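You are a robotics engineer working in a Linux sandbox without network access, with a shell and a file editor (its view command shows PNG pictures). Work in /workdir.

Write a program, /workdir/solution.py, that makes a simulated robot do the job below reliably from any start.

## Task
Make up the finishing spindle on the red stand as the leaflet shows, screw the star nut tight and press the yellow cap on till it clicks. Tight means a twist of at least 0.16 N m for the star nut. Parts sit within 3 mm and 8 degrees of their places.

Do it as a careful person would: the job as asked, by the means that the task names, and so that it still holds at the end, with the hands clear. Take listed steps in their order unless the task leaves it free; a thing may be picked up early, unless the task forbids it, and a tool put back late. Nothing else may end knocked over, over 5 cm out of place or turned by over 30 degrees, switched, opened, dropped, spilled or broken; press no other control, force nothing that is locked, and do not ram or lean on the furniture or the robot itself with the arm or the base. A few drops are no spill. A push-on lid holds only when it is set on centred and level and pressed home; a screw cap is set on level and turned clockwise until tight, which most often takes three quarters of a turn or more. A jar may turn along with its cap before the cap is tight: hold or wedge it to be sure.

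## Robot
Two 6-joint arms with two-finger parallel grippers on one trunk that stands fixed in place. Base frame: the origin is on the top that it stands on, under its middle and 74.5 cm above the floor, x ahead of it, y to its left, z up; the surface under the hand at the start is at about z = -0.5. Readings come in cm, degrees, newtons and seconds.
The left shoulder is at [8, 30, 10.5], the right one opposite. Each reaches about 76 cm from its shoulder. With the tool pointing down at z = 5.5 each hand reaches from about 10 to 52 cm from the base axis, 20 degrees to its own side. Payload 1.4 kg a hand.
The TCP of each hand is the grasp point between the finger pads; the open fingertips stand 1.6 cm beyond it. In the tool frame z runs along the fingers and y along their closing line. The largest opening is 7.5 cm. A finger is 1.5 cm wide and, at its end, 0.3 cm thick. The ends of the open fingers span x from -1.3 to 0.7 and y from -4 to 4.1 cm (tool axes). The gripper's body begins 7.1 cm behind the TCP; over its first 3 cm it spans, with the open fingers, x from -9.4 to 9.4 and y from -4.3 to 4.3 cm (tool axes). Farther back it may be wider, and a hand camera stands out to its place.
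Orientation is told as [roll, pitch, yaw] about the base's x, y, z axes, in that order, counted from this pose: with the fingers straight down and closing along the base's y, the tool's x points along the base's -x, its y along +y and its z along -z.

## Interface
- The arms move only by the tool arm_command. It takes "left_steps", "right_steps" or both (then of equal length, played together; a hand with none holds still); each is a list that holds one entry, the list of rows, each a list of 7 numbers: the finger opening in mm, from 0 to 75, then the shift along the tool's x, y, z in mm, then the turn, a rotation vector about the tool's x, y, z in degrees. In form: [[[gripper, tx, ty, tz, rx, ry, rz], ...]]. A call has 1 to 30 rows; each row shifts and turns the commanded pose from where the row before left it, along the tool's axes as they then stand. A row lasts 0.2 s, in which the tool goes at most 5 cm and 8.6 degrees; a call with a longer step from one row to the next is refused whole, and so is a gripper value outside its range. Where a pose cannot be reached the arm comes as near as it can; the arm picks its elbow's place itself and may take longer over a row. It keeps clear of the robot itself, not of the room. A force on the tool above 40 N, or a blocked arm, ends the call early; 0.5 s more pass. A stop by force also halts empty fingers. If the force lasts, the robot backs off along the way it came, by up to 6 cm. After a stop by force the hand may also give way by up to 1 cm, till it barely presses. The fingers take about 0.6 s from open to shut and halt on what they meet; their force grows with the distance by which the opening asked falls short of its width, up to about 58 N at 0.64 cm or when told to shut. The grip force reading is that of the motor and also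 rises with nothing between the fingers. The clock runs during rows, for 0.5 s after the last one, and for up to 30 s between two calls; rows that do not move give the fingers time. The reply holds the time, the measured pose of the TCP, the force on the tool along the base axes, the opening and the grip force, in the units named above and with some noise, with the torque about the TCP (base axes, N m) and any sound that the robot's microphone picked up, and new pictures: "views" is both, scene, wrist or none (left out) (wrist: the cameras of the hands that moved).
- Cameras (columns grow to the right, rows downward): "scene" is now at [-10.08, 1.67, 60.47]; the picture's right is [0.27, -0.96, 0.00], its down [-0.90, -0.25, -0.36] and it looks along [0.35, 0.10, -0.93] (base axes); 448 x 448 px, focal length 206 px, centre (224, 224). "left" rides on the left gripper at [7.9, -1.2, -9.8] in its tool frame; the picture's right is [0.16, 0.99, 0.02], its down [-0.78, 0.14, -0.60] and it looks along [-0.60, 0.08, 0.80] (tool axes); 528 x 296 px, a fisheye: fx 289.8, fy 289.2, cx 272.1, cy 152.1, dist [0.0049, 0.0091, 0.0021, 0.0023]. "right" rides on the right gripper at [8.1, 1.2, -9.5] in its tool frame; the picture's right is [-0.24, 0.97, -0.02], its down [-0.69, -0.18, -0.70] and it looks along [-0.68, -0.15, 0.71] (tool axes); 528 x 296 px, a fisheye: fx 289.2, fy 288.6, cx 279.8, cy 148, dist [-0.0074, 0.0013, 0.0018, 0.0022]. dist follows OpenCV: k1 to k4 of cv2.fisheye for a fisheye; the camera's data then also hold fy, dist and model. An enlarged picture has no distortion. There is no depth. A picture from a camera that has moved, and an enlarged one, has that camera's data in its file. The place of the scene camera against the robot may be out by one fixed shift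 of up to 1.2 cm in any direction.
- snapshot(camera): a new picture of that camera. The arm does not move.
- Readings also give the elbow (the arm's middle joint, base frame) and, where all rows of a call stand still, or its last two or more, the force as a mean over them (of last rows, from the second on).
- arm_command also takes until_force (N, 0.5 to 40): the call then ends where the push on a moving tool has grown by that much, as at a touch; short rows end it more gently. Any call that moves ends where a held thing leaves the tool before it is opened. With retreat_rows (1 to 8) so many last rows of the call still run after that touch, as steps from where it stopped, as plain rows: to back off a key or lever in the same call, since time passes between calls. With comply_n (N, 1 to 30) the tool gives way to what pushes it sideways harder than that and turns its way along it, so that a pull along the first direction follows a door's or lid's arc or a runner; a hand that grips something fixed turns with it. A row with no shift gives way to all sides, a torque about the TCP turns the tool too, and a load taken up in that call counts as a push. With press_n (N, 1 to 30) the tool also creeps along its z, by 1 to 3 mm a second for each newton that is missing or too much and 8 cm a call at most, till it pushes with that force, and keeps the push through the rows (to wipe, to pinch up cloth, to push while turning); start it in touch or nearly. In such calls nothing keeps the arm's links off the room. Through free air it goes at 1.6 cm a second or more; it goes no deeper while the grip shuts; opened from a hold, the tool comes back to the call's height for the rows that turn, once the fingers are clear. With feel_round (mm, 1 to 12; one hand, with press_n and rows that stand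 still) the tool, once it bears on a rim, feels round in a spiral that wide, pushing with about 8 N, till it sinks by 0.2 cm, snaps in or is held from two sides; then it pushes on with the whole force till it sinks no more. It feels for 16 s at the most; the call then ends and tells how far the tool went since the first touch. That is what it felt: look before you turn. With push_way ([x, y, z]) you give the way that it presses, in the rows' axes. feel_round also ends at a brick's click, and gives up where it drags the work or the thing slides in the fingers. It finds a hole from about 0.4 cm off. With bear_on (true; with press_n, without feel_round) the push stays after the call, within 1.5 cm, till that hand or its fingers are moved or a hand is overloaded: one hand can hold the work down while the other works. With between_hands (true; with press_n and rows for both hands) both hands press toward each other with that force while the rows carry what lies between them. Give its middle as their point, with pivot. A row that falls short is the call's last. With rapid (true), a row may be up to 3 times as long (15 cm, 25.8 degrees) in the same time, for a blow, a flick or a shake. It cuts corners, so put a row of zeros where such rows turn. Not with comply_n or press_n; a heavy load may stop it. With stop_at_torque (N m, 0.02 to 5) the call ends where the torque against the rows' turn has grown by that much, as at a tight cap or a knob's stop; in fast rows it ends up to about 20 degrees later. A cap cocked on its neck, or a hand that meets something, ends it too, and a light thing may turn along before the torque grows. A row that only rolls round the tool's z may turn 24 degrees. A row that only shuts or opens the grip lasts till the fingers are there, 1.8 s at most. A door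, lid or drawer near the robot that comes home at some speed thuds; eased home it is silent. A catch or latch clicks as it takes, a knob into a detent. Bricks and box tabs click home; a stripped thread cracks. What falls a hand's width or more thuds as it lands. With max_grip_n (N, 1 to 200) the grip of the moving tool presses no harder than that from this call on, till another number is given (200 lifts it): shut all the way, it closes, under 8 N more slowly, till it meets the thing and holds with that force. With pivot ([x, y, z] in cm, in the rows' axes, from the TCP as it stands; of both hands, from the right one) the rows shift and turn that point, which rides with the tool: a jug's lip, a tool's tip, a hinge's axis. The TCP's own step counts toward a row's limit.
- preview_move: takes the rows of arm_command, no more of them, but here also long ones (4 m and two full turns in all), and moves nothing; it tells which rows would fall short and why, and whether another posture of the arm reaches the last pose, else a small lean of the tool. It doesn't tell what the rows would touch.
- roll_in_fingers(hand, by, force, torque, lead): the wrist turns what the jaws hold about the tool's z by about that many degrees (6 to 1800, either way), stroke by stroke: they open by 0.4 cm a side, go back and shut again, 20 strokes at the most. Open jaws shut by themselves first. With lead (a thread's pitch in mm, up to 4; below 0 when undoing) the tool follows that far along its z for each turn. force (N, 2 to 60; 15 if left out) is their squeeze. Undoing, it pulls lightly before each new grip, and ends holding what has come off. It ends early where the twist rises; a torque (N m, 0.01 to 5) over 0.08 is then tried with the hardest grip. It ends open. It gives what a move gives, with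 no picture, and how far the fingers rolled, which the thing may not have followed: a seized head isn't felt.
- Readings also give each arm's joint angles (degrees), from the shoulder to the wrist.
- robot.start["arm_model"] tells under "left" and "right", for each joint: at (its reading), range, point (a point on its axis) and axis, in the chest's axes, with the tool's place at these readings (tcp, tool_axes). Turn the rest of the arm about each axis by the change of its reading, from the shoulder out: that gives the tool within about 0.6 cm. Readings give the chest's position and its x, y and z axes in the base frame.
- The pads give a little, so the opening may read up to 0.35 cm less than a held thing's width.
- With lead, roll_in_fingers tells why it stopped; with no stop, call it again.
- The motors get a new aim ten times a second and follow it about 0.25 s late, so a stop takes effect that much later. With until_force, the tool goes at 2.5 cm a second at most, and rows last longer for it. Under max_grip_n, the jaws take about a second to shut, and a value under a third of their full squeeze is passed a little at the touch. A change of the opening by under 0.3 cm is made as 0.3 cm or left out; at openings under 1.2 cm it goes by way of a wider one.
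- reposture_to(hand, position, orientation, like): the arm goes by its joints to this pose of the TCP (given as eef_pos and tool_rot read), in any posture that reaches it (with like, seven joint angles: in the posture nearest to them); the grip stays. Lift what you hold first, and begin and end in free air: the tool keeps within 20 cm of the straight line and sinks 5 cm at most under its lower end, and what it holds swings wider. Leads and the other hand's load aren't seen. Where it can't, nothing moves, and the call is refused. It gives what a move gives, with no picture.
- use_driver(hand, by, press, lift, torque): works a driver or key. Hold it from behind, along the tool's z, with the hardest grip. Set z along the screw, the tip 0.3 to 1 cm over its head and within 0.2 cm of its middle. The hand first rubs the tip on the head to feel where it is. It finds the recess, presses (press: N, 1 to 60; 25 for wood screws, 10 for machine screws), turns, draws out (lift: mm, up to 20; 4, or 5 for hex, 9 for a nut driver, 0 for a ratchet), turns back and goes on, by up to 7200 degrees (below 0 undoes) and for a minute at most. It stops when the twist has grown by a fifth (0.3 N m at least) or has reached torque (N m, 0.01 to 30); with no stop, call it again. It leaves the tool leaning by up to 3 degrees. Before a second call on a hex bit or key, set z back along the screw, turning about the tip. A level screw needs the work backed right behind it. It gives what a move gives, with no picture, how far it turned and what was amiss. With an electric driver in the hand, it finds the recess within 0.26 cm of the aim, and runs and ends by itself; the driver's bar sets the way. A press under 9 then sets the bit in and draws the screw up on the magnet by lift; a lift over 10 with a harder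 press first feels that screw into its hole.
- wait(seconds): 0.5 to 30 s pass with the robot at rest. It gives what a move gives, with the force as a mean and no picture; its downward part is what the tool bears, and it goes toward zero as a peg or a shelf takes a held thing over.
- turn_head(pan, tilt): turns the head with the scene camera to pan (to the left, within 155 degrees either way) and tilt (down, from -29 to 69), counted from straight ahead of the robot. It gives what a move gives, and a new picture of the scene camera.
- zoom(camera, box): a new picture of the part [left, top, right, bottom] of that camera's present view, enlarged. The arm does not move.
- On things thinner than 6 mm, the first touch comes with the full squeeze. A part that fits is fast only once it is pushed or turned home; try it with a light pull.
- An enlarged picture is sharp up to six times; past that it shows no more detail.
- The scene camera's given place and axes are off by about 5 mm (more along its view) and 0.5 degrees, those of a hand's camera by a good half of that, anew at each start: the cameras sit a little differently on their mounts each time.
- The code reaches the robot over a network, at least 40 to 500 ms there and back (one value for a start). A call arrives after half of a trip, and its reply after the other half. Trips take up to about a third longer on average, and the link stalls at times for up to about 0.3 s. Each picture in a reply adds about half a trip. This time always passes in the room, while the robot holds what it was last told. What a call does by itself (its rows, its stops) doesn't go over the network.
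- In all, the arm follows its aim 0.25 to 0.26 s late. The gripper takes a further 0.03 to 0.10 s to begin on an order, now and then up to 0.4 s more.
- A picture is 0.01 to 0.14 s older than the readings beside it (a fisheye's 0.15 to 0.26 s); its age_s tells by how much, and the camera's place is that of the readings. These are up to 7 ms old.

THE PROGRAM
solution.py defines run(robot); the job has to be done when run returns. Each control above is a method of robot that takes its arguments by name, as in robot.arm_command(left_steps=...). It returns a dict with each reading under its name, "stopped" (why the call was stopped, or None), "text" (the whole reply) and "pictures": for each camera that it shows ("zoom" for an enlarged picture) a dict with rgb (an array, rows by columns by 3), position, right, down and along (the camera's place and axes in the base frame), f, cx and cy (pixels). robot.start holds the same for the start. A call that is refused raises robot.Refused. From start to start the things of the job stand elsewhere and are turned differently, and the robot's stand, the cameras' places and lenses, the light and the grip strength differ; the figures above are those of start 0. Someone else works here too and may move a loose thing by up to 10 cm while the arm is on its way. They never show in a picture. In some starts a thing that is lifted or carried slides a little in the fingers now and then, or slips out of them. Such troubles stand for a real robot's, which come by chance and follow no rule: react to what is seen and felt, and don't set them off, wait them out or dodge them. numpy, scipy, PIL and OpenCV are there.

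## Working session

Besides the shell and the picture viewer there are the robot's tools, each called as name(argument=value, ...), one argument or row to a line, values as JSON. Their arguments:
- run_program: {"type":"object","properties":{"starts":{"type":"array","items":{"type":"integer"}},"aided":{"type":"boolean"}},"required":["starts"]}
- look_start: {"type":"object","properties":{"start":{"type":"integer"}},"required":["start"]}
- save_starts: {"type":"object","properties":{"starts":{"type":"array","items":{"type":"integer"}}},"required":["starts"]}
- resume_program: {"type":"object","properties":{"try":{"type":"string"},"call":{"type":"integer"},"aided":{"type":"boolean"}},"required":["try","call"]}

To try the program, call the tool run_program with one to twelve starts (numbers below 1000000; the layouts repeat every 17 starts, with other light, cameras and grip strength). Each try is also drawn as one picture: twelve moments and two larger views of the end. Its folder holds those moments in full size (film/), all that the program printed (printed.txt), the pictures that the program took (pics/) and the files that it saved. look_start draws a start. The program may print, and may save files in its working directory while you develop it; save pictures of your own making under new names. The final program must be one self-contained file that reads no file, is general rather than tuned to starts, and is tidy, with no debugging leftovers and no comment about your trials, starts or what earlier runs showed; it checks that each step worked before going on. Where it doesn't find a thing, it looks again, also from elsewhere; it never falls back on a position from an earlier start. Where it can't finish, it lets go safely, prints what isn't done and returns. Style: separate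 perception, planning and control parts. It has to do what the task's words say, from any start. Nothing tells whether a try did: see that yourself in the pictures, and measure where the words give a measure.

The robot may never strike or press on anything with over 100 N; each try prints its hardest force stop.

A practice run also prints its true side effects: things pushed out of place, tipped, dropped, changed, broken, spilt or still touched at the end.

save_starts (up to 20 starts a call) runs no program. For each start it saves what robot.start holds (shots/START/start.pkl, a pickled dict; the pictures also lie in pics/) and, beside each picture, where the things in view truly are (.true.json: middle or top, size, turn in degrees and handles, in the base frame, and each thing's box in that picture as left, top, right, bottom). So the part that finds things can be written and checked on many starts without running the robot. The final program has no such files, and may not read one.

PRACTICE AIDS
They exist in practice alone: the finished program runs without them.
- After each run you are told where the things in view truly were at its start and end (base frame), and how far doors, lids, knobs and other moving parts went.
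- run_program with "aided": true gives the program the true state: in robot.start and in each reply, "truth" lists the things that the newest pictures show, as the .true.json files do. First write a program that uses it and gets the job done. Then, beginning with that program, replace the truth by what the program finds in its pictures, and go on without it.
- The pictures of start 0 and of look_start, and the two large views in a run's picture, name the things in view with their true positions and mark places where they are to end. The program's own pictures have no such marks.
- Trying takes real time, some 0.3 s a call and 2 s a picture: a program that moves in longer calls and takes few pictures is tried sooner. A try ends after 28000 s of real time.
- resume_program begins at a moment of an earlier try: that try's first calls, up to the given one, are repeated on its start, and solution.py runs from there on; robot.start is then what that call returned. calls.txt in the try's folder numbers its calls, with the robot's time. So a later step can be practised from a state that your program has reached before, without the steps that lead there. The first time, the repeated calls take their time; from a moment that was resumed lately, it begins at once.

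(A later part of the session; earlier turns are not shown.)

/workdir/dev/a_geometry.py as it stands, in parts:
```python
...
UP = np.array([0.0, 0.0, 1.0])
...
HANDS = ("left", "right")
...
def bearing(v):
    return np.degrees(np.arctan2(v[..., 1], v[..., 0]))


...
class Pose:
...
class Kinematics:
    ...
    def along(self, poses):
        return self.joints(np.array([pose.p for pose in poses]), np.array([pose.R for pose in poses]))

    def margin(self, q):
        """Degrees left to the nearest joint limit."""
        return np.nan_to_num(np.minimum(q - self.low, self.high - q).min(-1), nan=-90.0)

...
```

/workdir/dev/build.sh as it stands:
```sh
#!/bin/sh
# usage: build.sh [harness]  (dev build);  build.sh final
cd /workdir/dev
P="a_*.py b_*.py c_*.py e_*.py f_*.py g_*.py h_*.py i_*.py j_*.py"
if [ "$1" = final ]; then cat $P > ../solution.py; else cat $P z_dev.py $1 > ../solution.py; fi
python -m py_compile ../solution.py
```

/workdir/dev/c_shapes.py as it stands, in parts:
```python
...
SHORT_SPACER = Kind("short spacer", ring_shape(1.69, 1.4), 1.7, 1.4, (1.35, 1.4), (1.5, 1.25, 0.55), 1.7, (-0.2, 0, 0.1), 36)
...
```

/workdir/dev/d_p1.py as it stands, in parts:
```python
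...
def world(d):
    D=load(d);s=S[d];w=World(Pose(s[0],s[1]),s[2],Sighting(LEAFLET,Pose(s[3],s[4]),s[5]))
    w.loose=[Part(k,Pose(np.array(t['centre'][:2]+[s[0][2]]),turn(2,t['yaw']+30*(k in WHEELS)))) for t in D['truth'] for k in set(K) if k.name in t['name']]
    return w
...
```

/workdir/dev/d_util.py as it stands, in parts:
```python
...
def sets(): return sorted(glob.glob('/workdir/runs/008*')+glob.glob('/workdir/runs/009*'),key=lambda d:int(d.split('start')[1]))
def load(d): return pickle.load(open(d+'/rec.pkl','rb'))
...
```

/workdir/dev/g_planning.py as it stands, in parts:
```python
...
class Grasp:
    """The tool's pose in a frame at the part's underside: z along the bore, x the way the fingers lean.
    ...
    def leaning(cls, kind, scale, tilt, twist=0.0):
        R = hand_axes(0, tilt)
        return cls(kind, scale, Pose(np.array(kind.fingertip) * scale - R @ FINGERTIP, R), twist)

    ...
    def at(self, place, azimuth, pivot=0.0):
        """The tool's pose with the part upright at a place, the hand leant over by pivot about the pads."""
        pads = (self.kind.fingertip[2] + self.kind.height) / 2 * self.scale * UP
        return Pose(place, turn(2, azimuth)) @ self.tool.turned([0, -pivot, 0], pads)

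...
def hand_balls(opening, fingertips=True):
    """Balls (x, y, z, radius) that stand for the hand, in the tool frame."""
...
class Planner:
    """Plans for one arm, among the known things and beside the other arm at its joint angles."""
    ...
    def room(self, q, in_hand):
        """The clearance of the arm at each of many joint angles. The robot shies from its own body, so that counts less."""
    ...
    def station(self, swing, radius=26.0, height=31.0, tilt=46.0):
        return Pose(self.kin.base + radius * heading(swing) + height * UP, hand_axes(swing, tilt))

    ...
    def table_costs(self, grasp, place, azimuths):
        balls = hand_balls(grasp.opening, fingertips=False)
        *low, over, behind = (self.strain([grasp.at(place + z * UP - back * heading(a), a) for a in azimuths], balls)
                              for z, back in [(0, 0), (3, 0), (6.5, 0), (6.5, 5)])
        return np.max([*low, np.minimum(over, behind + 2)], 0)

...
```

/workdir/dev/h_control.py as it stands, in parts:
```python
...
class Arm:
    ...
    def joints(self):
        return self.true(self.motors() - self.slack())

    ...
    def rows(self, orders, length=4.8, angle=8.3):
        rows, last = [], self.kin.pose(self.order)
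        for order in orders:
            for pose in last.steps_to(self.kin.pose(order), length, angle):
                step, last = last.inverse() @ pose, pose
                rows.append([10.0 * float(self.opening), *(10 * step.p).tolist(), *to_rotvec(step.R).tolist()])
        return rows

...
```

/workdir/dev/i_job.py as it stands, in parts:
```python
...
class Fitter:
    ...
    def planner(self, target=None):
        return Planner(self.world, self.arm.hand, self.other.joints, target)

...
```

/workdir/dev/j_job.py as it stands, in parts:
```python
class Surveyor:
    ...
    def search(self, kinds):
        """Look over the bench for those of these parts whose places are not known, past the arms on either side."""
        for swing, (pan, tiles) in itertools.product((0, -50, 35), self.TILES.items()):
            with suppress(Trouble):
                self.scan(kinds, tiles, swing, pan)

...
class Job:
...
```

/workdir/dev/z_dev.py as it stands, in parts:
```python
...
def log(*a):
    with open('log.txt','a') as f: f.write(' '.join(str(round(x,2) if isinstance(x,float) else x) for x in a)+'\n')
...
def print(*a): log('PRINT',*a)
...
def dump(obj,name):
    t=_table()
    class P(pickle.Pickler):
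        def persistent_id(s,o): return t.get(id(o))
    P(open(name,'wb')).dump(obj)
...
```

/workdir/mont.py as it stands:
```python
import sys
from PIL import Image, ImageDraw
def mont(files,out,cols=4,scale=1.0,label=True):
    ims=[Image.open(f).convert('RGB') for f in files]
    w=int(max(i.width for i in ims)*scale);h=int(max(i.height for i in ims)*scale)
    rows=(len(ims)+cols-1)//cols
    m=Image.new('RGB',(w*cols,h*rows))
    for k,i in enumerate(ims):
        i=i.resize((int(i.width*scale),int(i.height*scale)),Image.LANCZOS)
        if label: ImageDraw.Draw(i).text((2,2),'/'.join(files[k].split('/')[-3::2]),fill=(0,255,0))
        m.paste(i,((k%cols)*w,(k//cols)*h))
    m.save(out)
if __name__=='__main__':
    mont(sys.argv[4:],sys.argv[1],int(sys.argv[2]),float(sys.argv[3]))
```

run_program(
  starts=[0,16,8,1,13,2],
  aided=true,
)

```text
start 0: the program ran to its end; ended at 1156 s after 617 calls; force stops 0; side effects: none; picture: runs/033_start0/film.png
truly, at the start (base frame, cm): spindle flange middle [44.7, 37.1, -0.1], turned 48.0 degrees; scouring drum middle [-1.9, 17.0, 1.3], turned 95.0 degrees; short spacer middle [8.1, 14.9, 0.2], turned -50.0 degrees; bristle wheel middle [69.5, 25.7, 1.3], turned -54.0 degrees; long spacer middle [29.1, 31.2, 0.6], turned 152.0 degrees; calico mop middle [-12.7, -1.2, 1.3], turned -101.0 degrees; spindle flange middle [41.5, 2.8, -0.1], turned -140.0 degrees; star nut middle [32.1, 2.6, 0.5], turned -118.0 degrees; thread cap middle [21.7, 3.6, 0.5], turned -61.0 degrees; spindle leaflet middle [40.5, -13.8, 13.4], turned -170.0 degrees; valet box leaflet middle [37.9, -49.1, 13.4], turned 16.0 degrees
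truly, at the end (base frame, cm): spindle flange middle [30.8, 14.0, 17.6], turned 15.0 degrees; scouring drum middle [30.8, 14.0, 4.9], turned -115.0 degrees; bristle wheel middle [30.8, 14.0, 9.8], turned -55.0 degrees; long spacer middle [30.8, 14.1, 12.6], turned 82.0 degrees; calico mop middle [30.8, 14.1, 15.5], turned -55.0 degrees; spindle flange middle [30.8, 14.1, 2.7], turned -137.0 degrees; star nut middle [30.8, 14.0, 19.0], turned -63.0 degrees; thread cap middle [30.8, 14.0, 21.2], turned -54.0 degrees; spindle leaflet middle [40.5, -13.8, 13.4], turned -170.0 degrees; valet box leaflet middle [37.9, -49.1, 13.4], turned 16.0 degrees

start 16: the program ran to its end; ended at 1080 s after 571 calls; force stops 0; side effects: none; picture: runs/033_start16/film.png
truly, at the start (base frame, cm): spindle flange middle [39.6, 0.8, -0.6], turned 58.0 degrees; scouring drum middle [26.2, -45.8, 0.8], turned -46.0 degrees; short spacer middle [37.7, -18.4, -0.3], turned -103.0 degrees; bristle wheel middle [33.5, 29.6, 0.8], turned 63.0 degrees; long spacer middle [18.1, -43.0, 0.0], turned 107.0 degrees; calico mop middle [21.1, -64.8, 0.8], turned -82.0 degrees; spindle flange middle [28.6, -5.8, -0.6], turned -130.0 degrees; star nut middle [45.1, 5.5, -0.1], turned 101.0 degrees; thread cap middle [20.7, 2.9, -0.1], turned -178.0 degrees; spindle leaflet middle [58.9, -20.4, 12.0], turned -83.0 degrees; sandal footbed middle [40.0, 51.8, 1.8], turned 21.0 degrees; jute platform middle [36.2, 62.0, 0.9], turned 21.0 degrees; parts board middle [37.3, 62.4, 0.7], turned -69.0 degrees
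truly, at the end (base frame, cm): spindle flange middle [27.6, -19.5, 2.2], turned 93.0 degrees; scouring drum middle [27.6, -19.6, 4.3], turned 32.0 degrees; bristle wheel middle [27.6, -19.5, 9.1], turned 33.0 degrees; calico mop middle [27.6, -19.6, 14.7], turned -28.0 degrees; spindle flange middle [27.6, -19.6, 16.8], turned -117.0 degrees; star nut middle [27.6, -19.5, 18.2], turned 180.0 degrees; thread cap middle [27.6, -19.5, 20.3], turned 138.0 degrees; spindle leaflet middle [58.9, -20.4, 12.0], turned -83.0 degrees; sandal footbed middle [40.0, 51.8, 1.8], turned 21.0 degrees; jute platform middle [36.2, 62.0, 0.9], turned 21.0 degrees

start 8: the program ran to its end; ended at 210 s after 157 calls; force stops 0; side effects: none; picture: runs/033_start8/film.png
truly, at the start (base frame, cm): spindle flange middle [29.2, 10.6, 0.1], turned -155.0 degrees; scouring drum middle [30.3, -54.7, 1.6], turned -59.0 degrees; short spacer middle [13.4, -23.6, 0.4], turned -166.0 degrees; bristle wheel middle [24.4, 37.4, 1.6], turned -35.0 degrees; long spacer middle [16.4, 4.7, 0.8], turned -21.0 degrees; calico mop middle [31.8, -36.4, 1.6], turned 51.0 degrees; spindle flange middle [30.7, -23.0, 0.1], turned 117.0 degrees; star nut middle [32.8, 1.1, 0.7], turned 81.0 degrees; thread cap middle [12.0, 11.8, 0.7], turned 90.0 degrees; spindle leaflet middle [55.6, -3.9, 12.4], turned -102.0 degrees; sandal footbed middle [43.4, 61.0, 2.8], turned 11.0 degrees; burnishing wax tin middle [58.5, -57.3, 2.7], turned -135.0 degrees; jute platform middle [41.0, 72.8, 1.8], turned 11.0 degrees
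truly, at the end (base frame, cm): spindle flange middle [26.1, -8.9, 3.1], turned 175.0 degrees; scouring drum middle [26.1, -8.9, 5.4], turned 27.0 degrees; short spacer middle [13.4, -23.6, 0.4], turned -166.0 degrees; bristle wheel middle [24.4, 37.4, 1.6], turned -35.0 degrees; long spacer middle [16.4, 4.7, 0.8], turned -21.0 degrees; calico mop middle [31.8, -36.4, 1.6], turned 51.0 degrees; spindle flange middle [30.7, -23.0, 0.1], turned 117.0 degrees; star nut middle [32.8, 1.1, 0.7], turned 81.0 degrees; thread cap middle [12.0, 11.8, 0.7], turned 90.0 degrees; sandal footbed middle [43.4, 61.0, 2.8], turned 11.0 degrees

start 1: the program ran to its end; ended at 1242 s after 651 calls; force stops 0; side effects: none; picture: runs/033_start1/film.png
truly, at the start (base frame, cm): spindle flange middle [47.2, 22.3, 0.1], turned -164.0 degrees; scouring drum middle [19.5, -25.4, 1.6], turned 175.0 degrees; short spacer middle [15.3, 22.3, 0.4], turned 17.0 degrees; bristle wheel middle [25.7, -49.4, 1.6], turned -74.0 degrees; long spacer middle [11.5, -8.4, 0.8], turned 55.0 degrees; calico mop middle [18.9, 37.1, 1.6], turned -89.0 degrees; spindle flange middle [33.1, -21.9, 0.1], turned 42.0 degrees; star nut middle [36.5, 20.0, 0.7], turned 122.0 degrees; thread cap middle [28.6, 11.3, 0.7], turned -34.0 degrees; spindle leaflet middle [57.5, -5.9, 13.0], turned -86.0 degrees; burnishing wax tin middle [59.6, -53.8, 2.7], turned -147.0 degrees; sandal footbed middle [43.0, 70.5, 2.8], turned -6.0 degrees
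truly, at the end (base frame, cm): spindle flange middle [25.5, -4.5, 3.0], turned 153.0 degrees; scouring drum middle [25.5, -4.5, 5.3], turned -156.0 degrees; bristle wheel middle [25.5, -4.4, 10.4], turned 25.0 degrees; calico mop middle [25.5, -4.4, 16.2], turned -34.0 degrees; spindle flange middle [25.5, -4.4, 18.4], turned 84.0 degrees; star nut middle [25.5, -4.4, 19.9], turned 71.0 degrees; thread cap middle [25.5, -4.4, 22.1], turned -53.0 degrees

start 13: the program ran to its end; ended at 1310 s after 680 calls; force stops 0; side effects: none; picture: runs/033_start13/film.png
truly, at the start (base frame, cm): spindle flange middle [7.0, 11.5, 0.1], turned 122.0 degrees; scouring drum middle [29.6, -29.6, 1.5], turned -107.0 degrees; short spacer middle [24.2, -5.5, 0.4], turned -162.0 degrees; bristle wheel middle [32.7, 29.1, 1.5], turned -31.0 degrees; long spacer middle [28.5, -3.2, 0.8], turned 60.0 degrees; calico mop middle [5.3, -50.3, 1.5], turned 114.0 degrees; spindle flange middle [26.7, -53.9, 0.1], turned 46.0 degrees; star nut middle [25.4, 7.8, 0.7], turned 49.0 degrees; thread cap middle [7.3, -8.5, 0.7], turned -131.0 degrees; spindle leaflet middle [50.3, -21.7, 12.9], turned -93.0 degrees; sandal footbed middle [23.6, 58.4, 2.4], turned -15.0 degrees; burnishing wax tin middle [53.4, -64.1, 2.8], turned -115.0 degrees; jute platform middle [26.5, 68.8, 1.5], turned -15.0 degrees; parts board middle [27.6, 68.4, 1.3], turned -105.0 degrees; valet box leaflet middle [81.3, -15.5, 12.9], turned 77.0 degrees
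truly, at the end (base frame, cm): spindle flange middle [19.8, -16.6, 18.4], turned 8.0 degrees; scouring drum middle [19.8, -16.6, 5.3], turned -30.0 degrees; bristle wheel middle [19.9, -16.6, 10.3], turned -91.0 degrees; calico mop middle [19.8, -16.6, 16.2], turned -150.0 degrees; star nut middle [19.8, -16.6, 19.9], turned 113.0 degrees; thread cap middle [19.8, -16.6, 22.1], turned -68.0 degrees; spindle leaflet middle [50.3, -21.7, 12.9], turned -93.0 degrees; sandal footbed middle [23.6, 58.4, 2.4], turned -15.0 degrees

start 2: the program ran to its end; ended at 1152 s after 613 calls; force stops 0; side effects: none; picture: runs/033_start2/film.png
truly, at the start (base frame, cm): spindle flange middle [26.8, -0.7, 0.0], turned -159.0 degrees; scouring drum middle [15.8, -49.9, 1.5], turned 103.0 degrees; short spacer middle [25.2, -38.6, 0.3], turned -122.0 degrees; bristle wheel middle [36.8, -52.1, 1.5], turned 141.0 degrees; long spacer middle [20.0, 14.1, 0.7], turned -60.0 degrees; calico mop middle [39.0, 19.8, 1.5], turned -144.0 degrees; spindle flange middle [21.3, -9.6, 0.0], turned 117.0 degrees; star nut middle [40.0, -12.3, 0.6], turned 67.0 degrees; thread cap middle [12.3, -1.1, 0.6], turned 93.0 degrees; spindle leaflet middle [57.8, -10.8, 12.0], turned -76.0 degrees; sandal footbed middle [30.7, 55.2, 2.4], turned 5.0 degrees; jute platform middle [29.7, 66.2, 1.5], turned 5.0 degrees; parts board middle [30.9, 66.3, 1.3], turned -85.0 degrees; sole cement tin middle [77.8, 40.7, 4.8], turned 152.0 degrees
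truly, at the end (base frame, cm): spindle flange middle [25.5, -20.5, 3.0], turned -124.0 degrees; scouring drum middle [25.5, -20.5, 5.3], turned 154.0 degrees; bristle wheel middle [25.5, -20.5, 10.4], turned 153.0 degrees; calico mop middle [25.5, -20.5, 16.4], turned 155.0 degrees; spindle flange middle [25.5, -20.6, 18.7], turned 110.0 degrees; star nut middle [25.5, -20.5, 20.1], turned 129.0 degrees; thread cap middle [25.5, -20.5, 22.4], turned 31.0 degrees; sandal footbed middle [30.7, 55.2, 2.4], turned 5.0 degrees; spindle leaflet middle [57.8, -10.8, 12.0], turned -76.0 degrees
```

```bash
cd /workdir && cat > ls.py <<'E'
import sys,re,glob
for d in sys.argv[1:]:
    out=[];last=None
    for l in open(d+'/log.txt'):
        l=l.strip();o=None
        if l.startswith('====='): o='\n  '*0+'|'+l.split()[1][:3]+l.split()[-1][1:]
        elif l.startswith('best_pick'):
            w=l.split();o=('%s%s%.0f'%('' if w[1]=='True' else 'mv',w[3][0].upper(),float(w[2]))) if len(w)>2 else ('NONE' if w[1]=='True' else None)
        elif l.startswith('on_spindle'): o='h'+l.split()[-1]
        elif l.startswith('PRINT'): o='DONE' if 'is made up' in l else '['+l[6:].replace('Setback: ','').replace('did not finish a move','')[:110]+']'
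        elif l.startswith('TWIST'): o='T'+l.split()[1]
        elif l.startswith(('set_down','hand scan')): o=l.split()[0]
        elif 'preview_move' in l: o='p' if 'short' in l else None
        elif l.startswith('<'):
            m=re.search('heard: \w+( \w+)?',l);o='(%s %s)'%(l.split()[1],m[0][7:]) if m else None
        elif l.startswith('NOTE'): o=l[5:]
        elif re.match(r'\w*(Error|Exception)',l): o='!!'+l[:150]
        if o: out.append(o)
    s=re.sub(r'(p )+',lambda m:'p%d '%(len(m[0])//2),' '.join(out))
    print('#'+d.split('start')[1],s[:1300])
E
python ls.py runs/033_* 2>/dev/null
```

```text
#0 |fla29 L7 [the flange is not where it was seen.] hNone L9 h0.39 |sco130 L9 h0.13 |sho194 p10 NONE mvL6 set_down L3 h0.05 |bri301 L5 h0.41 |lon357 L3 h0.19 |cal407 L7 h0.18 |fla480 hand L0 h0.12 |sta552 L10 h1.56 T0.1 T0.66 h0.42 |thr1073 L2 h0.61 (610 snap) h0.5 DONE
#1 p18 mvL10 set_down |fla102 L5 h0.45 |sco173 L3 h0.12 |sho245 p7 R7 h0.49 |bri345 R2 h0.42 |lon432 R4 h0.34 |cal492 L2 h0.16 |fla554 R0 h0.05 |sta603 L0 h1.53 [the fingers did not close on the star nut.] h1.54 T0.06 T0.55 h0.52 |thr1145 L1 h0.71 (644 snap) h0.58 DONE
#13 |fla19 p15 R18 mvR0 set_down p11 R15 h0.29 |sco185 R31 mvR0 set_down R29 h0.09 |sho276 L5 h0.0 |bri369 L4 [the bristle wheel is not where it was seen.] hNone L4 h0.45 |lon460 L3 h0.23 |cal524 p1 R9 h0.12 |fla588 R3 h0.25 |sta641 R2 h1.68 T0.04 T0.79 h0.5 |thr1204 p1 L8 h0.6 (673 snap) h0.53 DONE
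#16 |fla19 R9 h0.49 |sco121 R10 h0.1 |sho183 L11 h0.18 |bri271 L8 h0.38 |lon342 R5 h0.24 |cal395 R3 h0.21 |fla453 R2 h0.06 |sta503 R0 h1.31 T0.08 T0.76 h0.32 |thr987 R2 h0.63 (564 snap) h0.45 DONE
#2 |fla18 R14 h0.37 |sco126 R34 mvR0 set_down R31 h0.11 |sho215 R17 mvR0 set_down R13 h0.14 |bri310 R12 h0.41 |lon362 R4 h0.28 |cal416 R6 h0.22 |fla472 L14 h0.12 |sta550 R5 h1.65 T0.06 T0.55 h0.39 |thr1073 R5 h0.61 (606 snap) h0.45 DONE
#8 p12 mvR9 [the right arm has no free way.] |fla61 L6 h0.42 |sco143 R5 h0.13 |sho202 NONE [the short spacer is out of reach.] hNone NONE [the short spacer is out of reach.] hNone NONE [the short spacer is out of reach.] hNone NONE [the short spacer is out of reach.] hNone NONE [the short spacer is out of reach.] hNone NONE [the short spacer is out of reach.] hNone [The spindle is not made up: the short spacer could not be put on; still to be fitted: short spacer, bristle wh]
```

```bash
cd /workdir && grep -v "^    cal\|close_up\|^    sight" runs/033_start8/log.txt | sed -n 1,30p | cut -c1-175; ls runs/033_start8/*.pkl; grep -h preview runs/033_start{0,1,13}/log.txt | sed 's/.*preview_move//; s/; short.*//' | sort | uniq -c | sort -rn | head -12
```

```text
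  l swing #6 t10 [31.63 34.78 35.29] miss [-0.36  0.2   0.  ] g 7.49 lag [ 0.06 -0.47  1.06 -1.79 -0.68  0.8 ] +-+--+
  r swing #8 t17 [ 31.73 -34.59  35.33] miss [-0.26 -0.01  0.04] g 7.49 lag [-0.47 -0.21  0.59 -1.09  0.77 -0.75] --+-+-
[26.35 -7.49 -0.5 ] -3.81 0.98 [47.48 -0.66 -0.5 ] 0.72 flscshbrlocaflstth ['left', 'right']
    < 27 preview_move right hand would fall short: row 24, 26, 29, 30 (row 24: the arm would meet the robot's body; short by 0.9 cm and 2.0 degrees; no clear posture reaches t
    < 28 preview_move right hand would fall short: row 24, 26, 29, 30 (row 24: the arm would meet the robot's body; short by 0.4 cm and 1.0 degrees; no clear posture reaches t
    < 29 preview_move right hand would fall short: row 24, 26, 30 (row 24: the arm would meet the robot's body; short by 1.2 cm and 2.0 degrees; no clear posture reaches the l
    < 30 preview_move right hand would fall short: row 24, 26, 30 (row 24: the arm would meet the robot's body; short by 0.7 cm and 2.0 degrees; no clear posture reaches the l
    < 31 preview_move right hand would fall short: row 24, 26, 30 (row 24: the arm would meet the robot's body; short by 1.1 cm and 2.0 degrees; no clear posture reaches the l
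    < 32 preview_move right hand would fall short: row 26, 30 (row 26: the arm would meet the robot's body; short by 4.9 cm and 0.0 degrees; no clear posture reaches the last 
    < 33 preview_move right hand would fall short: row 24, 26, 30 (row 24: the arm would meet the robot's body; short by 1.4 cm and 3.0 degrees; no clear posture reaches the l
    < 34 preview_move right hand would fall short: row 26, 29, 30 (row 26: the arm would meet the robot's body; short by 3.9 cm and 0.0 degrees; no clear posture reaches the l
    < 35 preview_move right hand would fall short: row 24, 26, 30 (row 24: the arm would meet the robot's body; short by 1.5 cm and 3.0 degrees; no clear posture reaches the l
    < 36 preview_move right hand would fall short: row 30 (row 30: the arm would meet the robot's body; short by 0.5 cm and 0.0 degrees; no clear posture reaches the last pose
    < 37 preview_move right hand would fall short: row 30 (row 30: the arm would meet the robot's body; short by 0.5 cm and 0.0 degrees; no clear posture reaches the last pose
    < 38 preview_move left hand would fall short: row 26, 27, 30 (row 26: the arm would meet the robot's body; short by 1.7 cm and 0.0 degrees; no clear posture reaches the la
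    < 39 preview_move every row is in reach
   best_pick False 9.32 right [ 13.85 -22.25  -0.49] tilt -14.0 az -15.36
  r swing #41 t35 [ 23.03 -11.09  27.36] miss [ 0.04  0.1  -0.33] g 7.49 lag [ 0.53  0.38 -1.14  1.08 -0.84 -0.75] ++-+00
  r swing #44 t39 [25.88 -8.8  26.01] miss [-0.05 -0.07  0.05] g 7.49 lag [-0.51  1.   -1.71  1.6  -1.17 -1.25] -+-+--
  r swing #47 t44 [20.38 -5.16 25.98] miss [-0.12  0.09  0.07] g 7.49 lag [ 0.29  1.   -1.56  1.58  0.93  1.  ] ++-+++
  r swing #50 t50 [ 27.03 -16.32  25.67] miss [ 0.07  0.04 -0.15] g 7.49 lag [-0.49 -0.4   0.39 -0.94 -1.04 -0.86] --+---
  r swing #53 t54 [ 21.38 -11.73  26.16] miss [ 0.06 -0.    0.1 ] g 7.49 lag [ 0.65 -0.76  0.95 -1.3   1.28  1.06] +-+-++
PRINT Setback: the right arm has no free way.
  r swing #57 t61 [ 31.94 -34.63  35.24] miss [-0.06 -0.05 -0.04] g 5.09 lag [-0.15 -0.57  0.73 -1.21 -0.66 -0.75] --+---
   best_pick False
   best_pick False
   best_pick False
   best_pick False
   best_pick False
   best_pick False
runs/033_start8/ck110.pkl
runs/033_start8/ck145.pkl
runs/033_start8/ck157.pkl
runs/033_start8/ck58.pkl
runs/033_start8/on032.pkl
runs/033_start8/on040.pkl
runs/033_start8/on042.pkl
runs/033_start8/on044.pkl
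runs/033_start8/on046.pkl
runs/033_start8/on048.pkl
runs/033_start8/on050.pkl
runs/033_start8/on052.pkl
runs/033_start8/sights.pkl
     35  every row is in reach
     13  left hand would fall short: row 28, 29 (row 28: the arm would meet the robot's body
     13  left hand would fall short: row 26, 27 (row 26: the arm would meet the robot's body
      9  left hand would fall short: row 26, 27, 28 (row 26: the arm would meet the robot's body
      6  left hand would fall short: row 29 (row 29: the arm would meet the robot's body
      5  right hand would fall short: row 28 (row 28: the arm would meet the robot's body
      4  left hand would fall short: row 27, 28 (row 27: the arm would meet the robot's body
      3  left hand would fall short: row 28 (row 28: the arm would meet the robot's body
      3  left hand would fall short: row 26, 27, 28, 30 (row 26: the arm would meet the robot's body
      2  right hand would fall short: row 28, 29 (row 28: the arm would meet the robot's body
      2  left hand would fall short: row 27 (row 27: the arm would meet the robot's body
      1  right hand would fall short: row 29 (row 29: the arm would meet the robot's body
```

```bash
cd /workdir && P=runs/033_start8/pics; ls $P/*.png | head -14 | xargs -n1 basename | tr '\n' ' '; python mont.py pics/m.png 2 1 $P/001_scene.png $P/015_zoom.png
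```

```text
000_left.png 000_right.png 000_scene.png 001_scene.png 002_zoom.png 003_zoom.png 004_zoom.png 011_zoom.png 012_zoom.png 013_zoom.png 014_zoom.png 015_zoom.png 016_zoom.png 017_zoom.png 
```

View /workdir/pics/m.png

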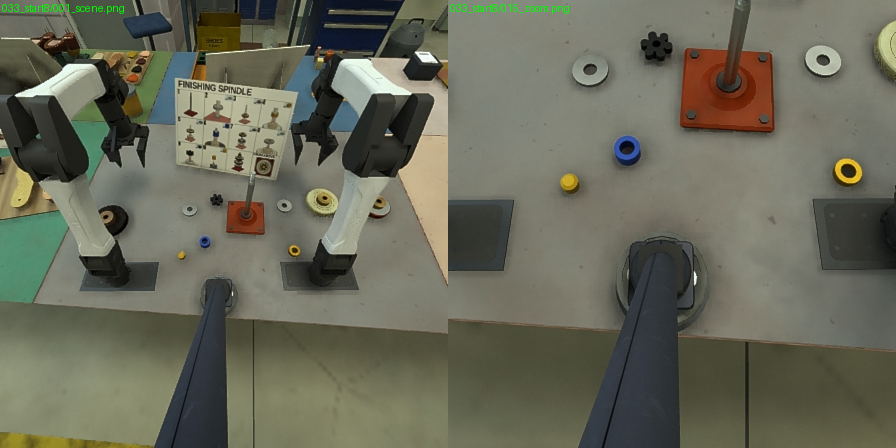

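```bash
cd /workdir/dev && cat > x7.py <<'E'
import re
def run(robot):
    try:
        j=Job(robot);out=[]
        for hand,kind,p in [('right',SHORT_SPACER,(13.4,-23.6)),('left',SHORT_SPACER,(13.4,-23.6))]:
            f=j.fitters[HANDS.index(hand)];a=f.arm;kin=a.kin;p=np.array([*p,-0.3]);pl=f.planner()
            for tilt in range(-30,61,10):
                g=Grasp.leaning(kind,.98,tilt);a.opening=g.opening
                for az in bearing(p-kin.base)+np.arange(-160,161,20):
                    q=kin.along([g.at(p+z*UP,az) for z in (8,3,0)])
                    if kin.margin(q).min()<2: continue
                    s=pl.station(q[0,0],30,25,30);path=np.vstack([np.linspace(a.joints,kin.joints(s.p,s.R),10),np.linspace(kin.joints(s.p,s.R),q[0],10),q[1:]])
                    t=robot.preview_move(**{hand+'_steps':[a.rows(path,1e3,1e3)]})['text']
                    out.append((hand,p,tilt,az,g.opening,q,t))
        pickle.dump(out,open('prev.pkl','wb'))
    except Exception: log(traceback.format_exc())
E
./build.sh x7.py
```

```text
(no output)
```

run_program(
  starts=[8],
  aided=true,
)

```text
start 8: the program ran to its end; ended at 31 s after 122 calls; force stops 0; side effects: none; picture: runs/034_start8/film.png
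truly, at the start (base frame, cm): spindle flange middle [29.2, 10.6, 0.1], turned -155.0 degrees; scouring drum middle [30.3, -54.7, 1.6], turned -59.0 degrees; short spacer middle [13.4, -23.6, 0.4], turned -166.0 degrees; bristle wheel middle [24.4, 37.4, 1.6], turned -35.0 degrees; long spacer middle [16.4, 4.7, 0.8], turned -21.0 degrees; calico mop middle [31.8, -36.4, 1.6], turned 51.0 degrees; spindle flange middle [30.7, -23.0, 0.1], turned 117.0 degrees; star nut middle [32.8, 1.1, 0.7], turned 81.0 degrees; thread cap middle [12.0, 11.8, 0.7], turned 90.0 degrees; spindle leaflet middle [55.6, -3.9, 12.4], turned -102.0 degrees; sandal footbed middle [43.4, 61.0, 2.8], turned 11.0 degrees; burnishing wax tin middle [58.5, -57.3, 2.7], turned -135.0 degrees; jute platform middle [41.0, 72.8, 1.8], turned 11.0 degrees
truly, at the end (base frame, cm): spindle flange middle [29.2, 10.6, 0.1], turned -155.0 degrees; scouring drum middle [30.3, -54.7, 1.6], turned -59.0 degrees; short spacer middle [13.4, -23.6, 0.4], turned -166.0 degrees; bristle wheel middle [24.4, 37.4, 1.6], turned -35.0 degrees; long spacer middle [16.4, 4.7, 0.8], turned -21.0 degrees; calico mop middle [31.8, -36.4, 1.6], turned 51.0 degrees; spindle flange middle [30.7, -23.0, 0.1], turned 117.0 degrees; star nut middle [32.8, 1.1, 0.7], turned 81.0 degrees; thread cap middle [12.0, 11.8, 0.7], turned 90.0 degrees; sandal footbed middle [43.4, 61.0, 2.8], turned 11.0 degrees
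```

```bash
cd /workdir/dev && cat > d_body3.py <<'E'
from d_p1 import *
import re
w=world([d for d in sets() if d.endswith('start8')][0]);w.loose=[]
last=None
for hand,p,tilt,az,op,q,t in pickle.load(open('../runs/034_start8/prev.pkl','rb')):
    m=re.search(r'row ([\d, ]+)\(',t);rows=[int(x) for x in m[1].split(',')] if m else []
    pl=Planner(w,hand,np.array([10,-40,105,42,0,0.])*[1 if hand=='right' else -1,1,1,1,1,1]);r=pl.room(q,hand_balls(op,False))
    if (hand,tilt)!=last: print('\n',hand[0],tilt,end=': ');last=hand,tilt
    print('%d%s%.1f'%(az,' ok ' if not rows else ' ~ ' if max(rows)<21 else ' X ',r[1:].min()),end=' | ')
E
python d_body3.py
```

```text
 r -30: -79 X -1.6 | -59 X -0.1 | -39 X 0.7 | -19 ok -0.1 | 0 ok -0.8 | 20 ok -1.1 | 40 ok -0.9 | 60 X -1.1 | 80 X -0.9 | 100 X -0.8 | 120 X -1.2 | 140 X -1.7 | 160 X -1.7 | 
 r -20: -79 X -2.0 | -59 X -0.7 | -39 X 0.4 | -19 ok -0.0 | 0 ok -1.6 | 20 ok -2.5 | 40 X -2.2 | 60 X -2.5 | 80 X -1.6 | 100 X -0.8 | 120 X -1.6 | 140 X -1.6 | 160 X -2.0 | 
 r -10: -79 X -2.3 | -59 X -0.9 | -39 X -0.3 | -19 X 0.2 | 0 ok -1.9 | 20 X -4.0 | 40 X -3.9 | 60 X -4.0 | 80 X -1.9 | 100 X -0.7 | 120 X -1.0 | 140 X -1.0 | 160 X -2.3 | 
 r 0: -79 X -2.5 | -59 X -1.1 | -39 X -0.8 | -19 X 0.1 | 0 ok -1.5 | 20 X -4.6 | 40 X -5.1 | 60 X -4.6 | 80 X -1.5 | 100 X -0.4 | 120 X -0.8 | 140 X -1.1 | 160 X -2.5 | 
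 r 10: -59 X -1.0 | -39 X -1.2 | -19 X -0.7 | 0 X -0.9 | 20 X -4.1 | 40 X -5.1 | 60 X -4.1 | 80 X -0.9 | 100 X -0.7 | 120 X -1.2 | 140 X -1.0 | 
 r 20: -39 X -1.4 | -19 X -1.6 | 0 X -1.2 | 20 X -3.0 | 40 X -4.6 | 60 X -3.0 | 80 X -1.2 | 100 X -1.6 | 120 X -1.4 | 
 r 30: -19 X -2.1 | 0 X -2.2 | 20 X -3.1 | 40 X -5.6 | 60 X -3.1 | 80 X -2.2 | 100 X -2.1 | 
 r 40: 20 X -3.6 | 60 X -3.6 | 
 l -30: -202 X -2.0 | 37 ok -0.9 | 
 l -20: -202 X -1.6 | 37 ok -0.9 | 
 l 30: -122 X -0.7 | -102 X -2.0 | -82 X -2.6 | -62 X -1.8 | -42 X -1.0 | 
 l 40: -142 ok 0.7 | -122 X 0.6 | -102 X -0.2 | -82 X -1.2 | -62 X -1.5 | -42 X -1.1 | -22 X -1.0 | 
 l 50: -142 ok -1.9 | -122 X -1.9 | -102 X -1.0 | -82 X -0.4 | -62 X -0.5 | -42 X -1.1 | -22 X -1.2 | 
 l 60: -142 ok -2.6 | -122 X -2.6 | -102 X -2.6 | -82 X -2.6 | -62 X -2.6 | -42 X -2.6 | -22 X -2.6 | 
```

```bash
cd /workdir/dev && cat > d_p6.py <<'E'
from d_p1 import *
w=world([d for d in sets() if d.endswith('start8')][0]);w.loose=[];w.stand=Pose(np.array([26.1,-8.9,-.3]),w.stand.R)
p=np.array([13.4,-23.6,-.3]);pl=Planner(w,'left',np.array([-10,-40,105,42,0,0.]));az=np.arange(-160,-109,5)
print(az)
for tilt in range(26,55,4):
    g=Grasp.leaning(SHORT_SPACER,.98,tilt);q=pl.kin.along([g.at(p,a) for a in az]);print(tilt,pl.room(q,hand_balls(g.opening,False)),pl.table_costs(g,p,az).round(),q[5].round())
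E
python d_p6.py
```

```text
[-160 -155 -150 -145 -140 -135 -130 -125 -120 -115 -110]
26 [-9.0 -9.0 -9.0 -1.9 -1.6 -1.5 -1.5 -1.5 -1.6 -1.7 -2.1] [inf inf inf inf inf inf inf inf inf inf inf] [-79.0  60.0  40.0  65.0  21.0  53.0]
30 [-9.0 -9.0 -1.6 -1.3 -0.9 -0.7 -0.6 -0.6 -0.7 -1.1 -1.5] [inf inf inf inf inf inf inf inf inf inf inf] [-78.0  56.0  49.0  58.0  25.0  53.0]
34 [-9.0 -9.0 -0.9 -0.6 -0.2  0.2  0.3  0.2 -0.0 -0.4 -0.8] [inf inf inf inf inf inf inf inf inf inf inf] [-76.0  53.0  56.0  53.0  28.0  54.0]
38 [-9.0 -0.5 -0.2  0.2  0.3  0.2  0.3  0.2  0.3  0.3 -0.0] [inf inf inf inf inf inf inf inf inf inf inf] [-75.0  50.0  61.0  47.0  32.0  53.0]
42 [-9.0 -0.0 -0.0 -0.2 -0.7 -0.8 -0.7 -0.8 -0.6 -0.1 -0.1] [inf inf inf inf inf inf inf inf inf inf inf] [-74.0  48.0  67.0  42.0  36.0  53.0]
46 [-9.0 -1.0 -1.0 -1.0 -1.2 -1.4 -1.2 -1.4 -1.1 -1.1 -1.1] [inf inf inf inf inf inf inf inf inf inf inf] [-73.0  46.0  71.0  36.0  39.0  53.0]
50 [-9.0 -2.1 -2.1 -2.1 -2.1 -2.1 -2.1 -2.1 -2.1 -2.1 -2.1] [inf inf inf inf inf inf inf inf inf inf inf] [-72.0  45.0  76.0  31.0  43.0  52.0]
54 [-9.0 -2.3 -2.6 -2.6 -2.6 -2.6 -2.6 -2.6 -2.6 -2.6 -2.6] [inf inf inf inf inf inf inf inf inf inf inf] [-71.0  44.0  80.0  26.0  47.0  51.0]
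```

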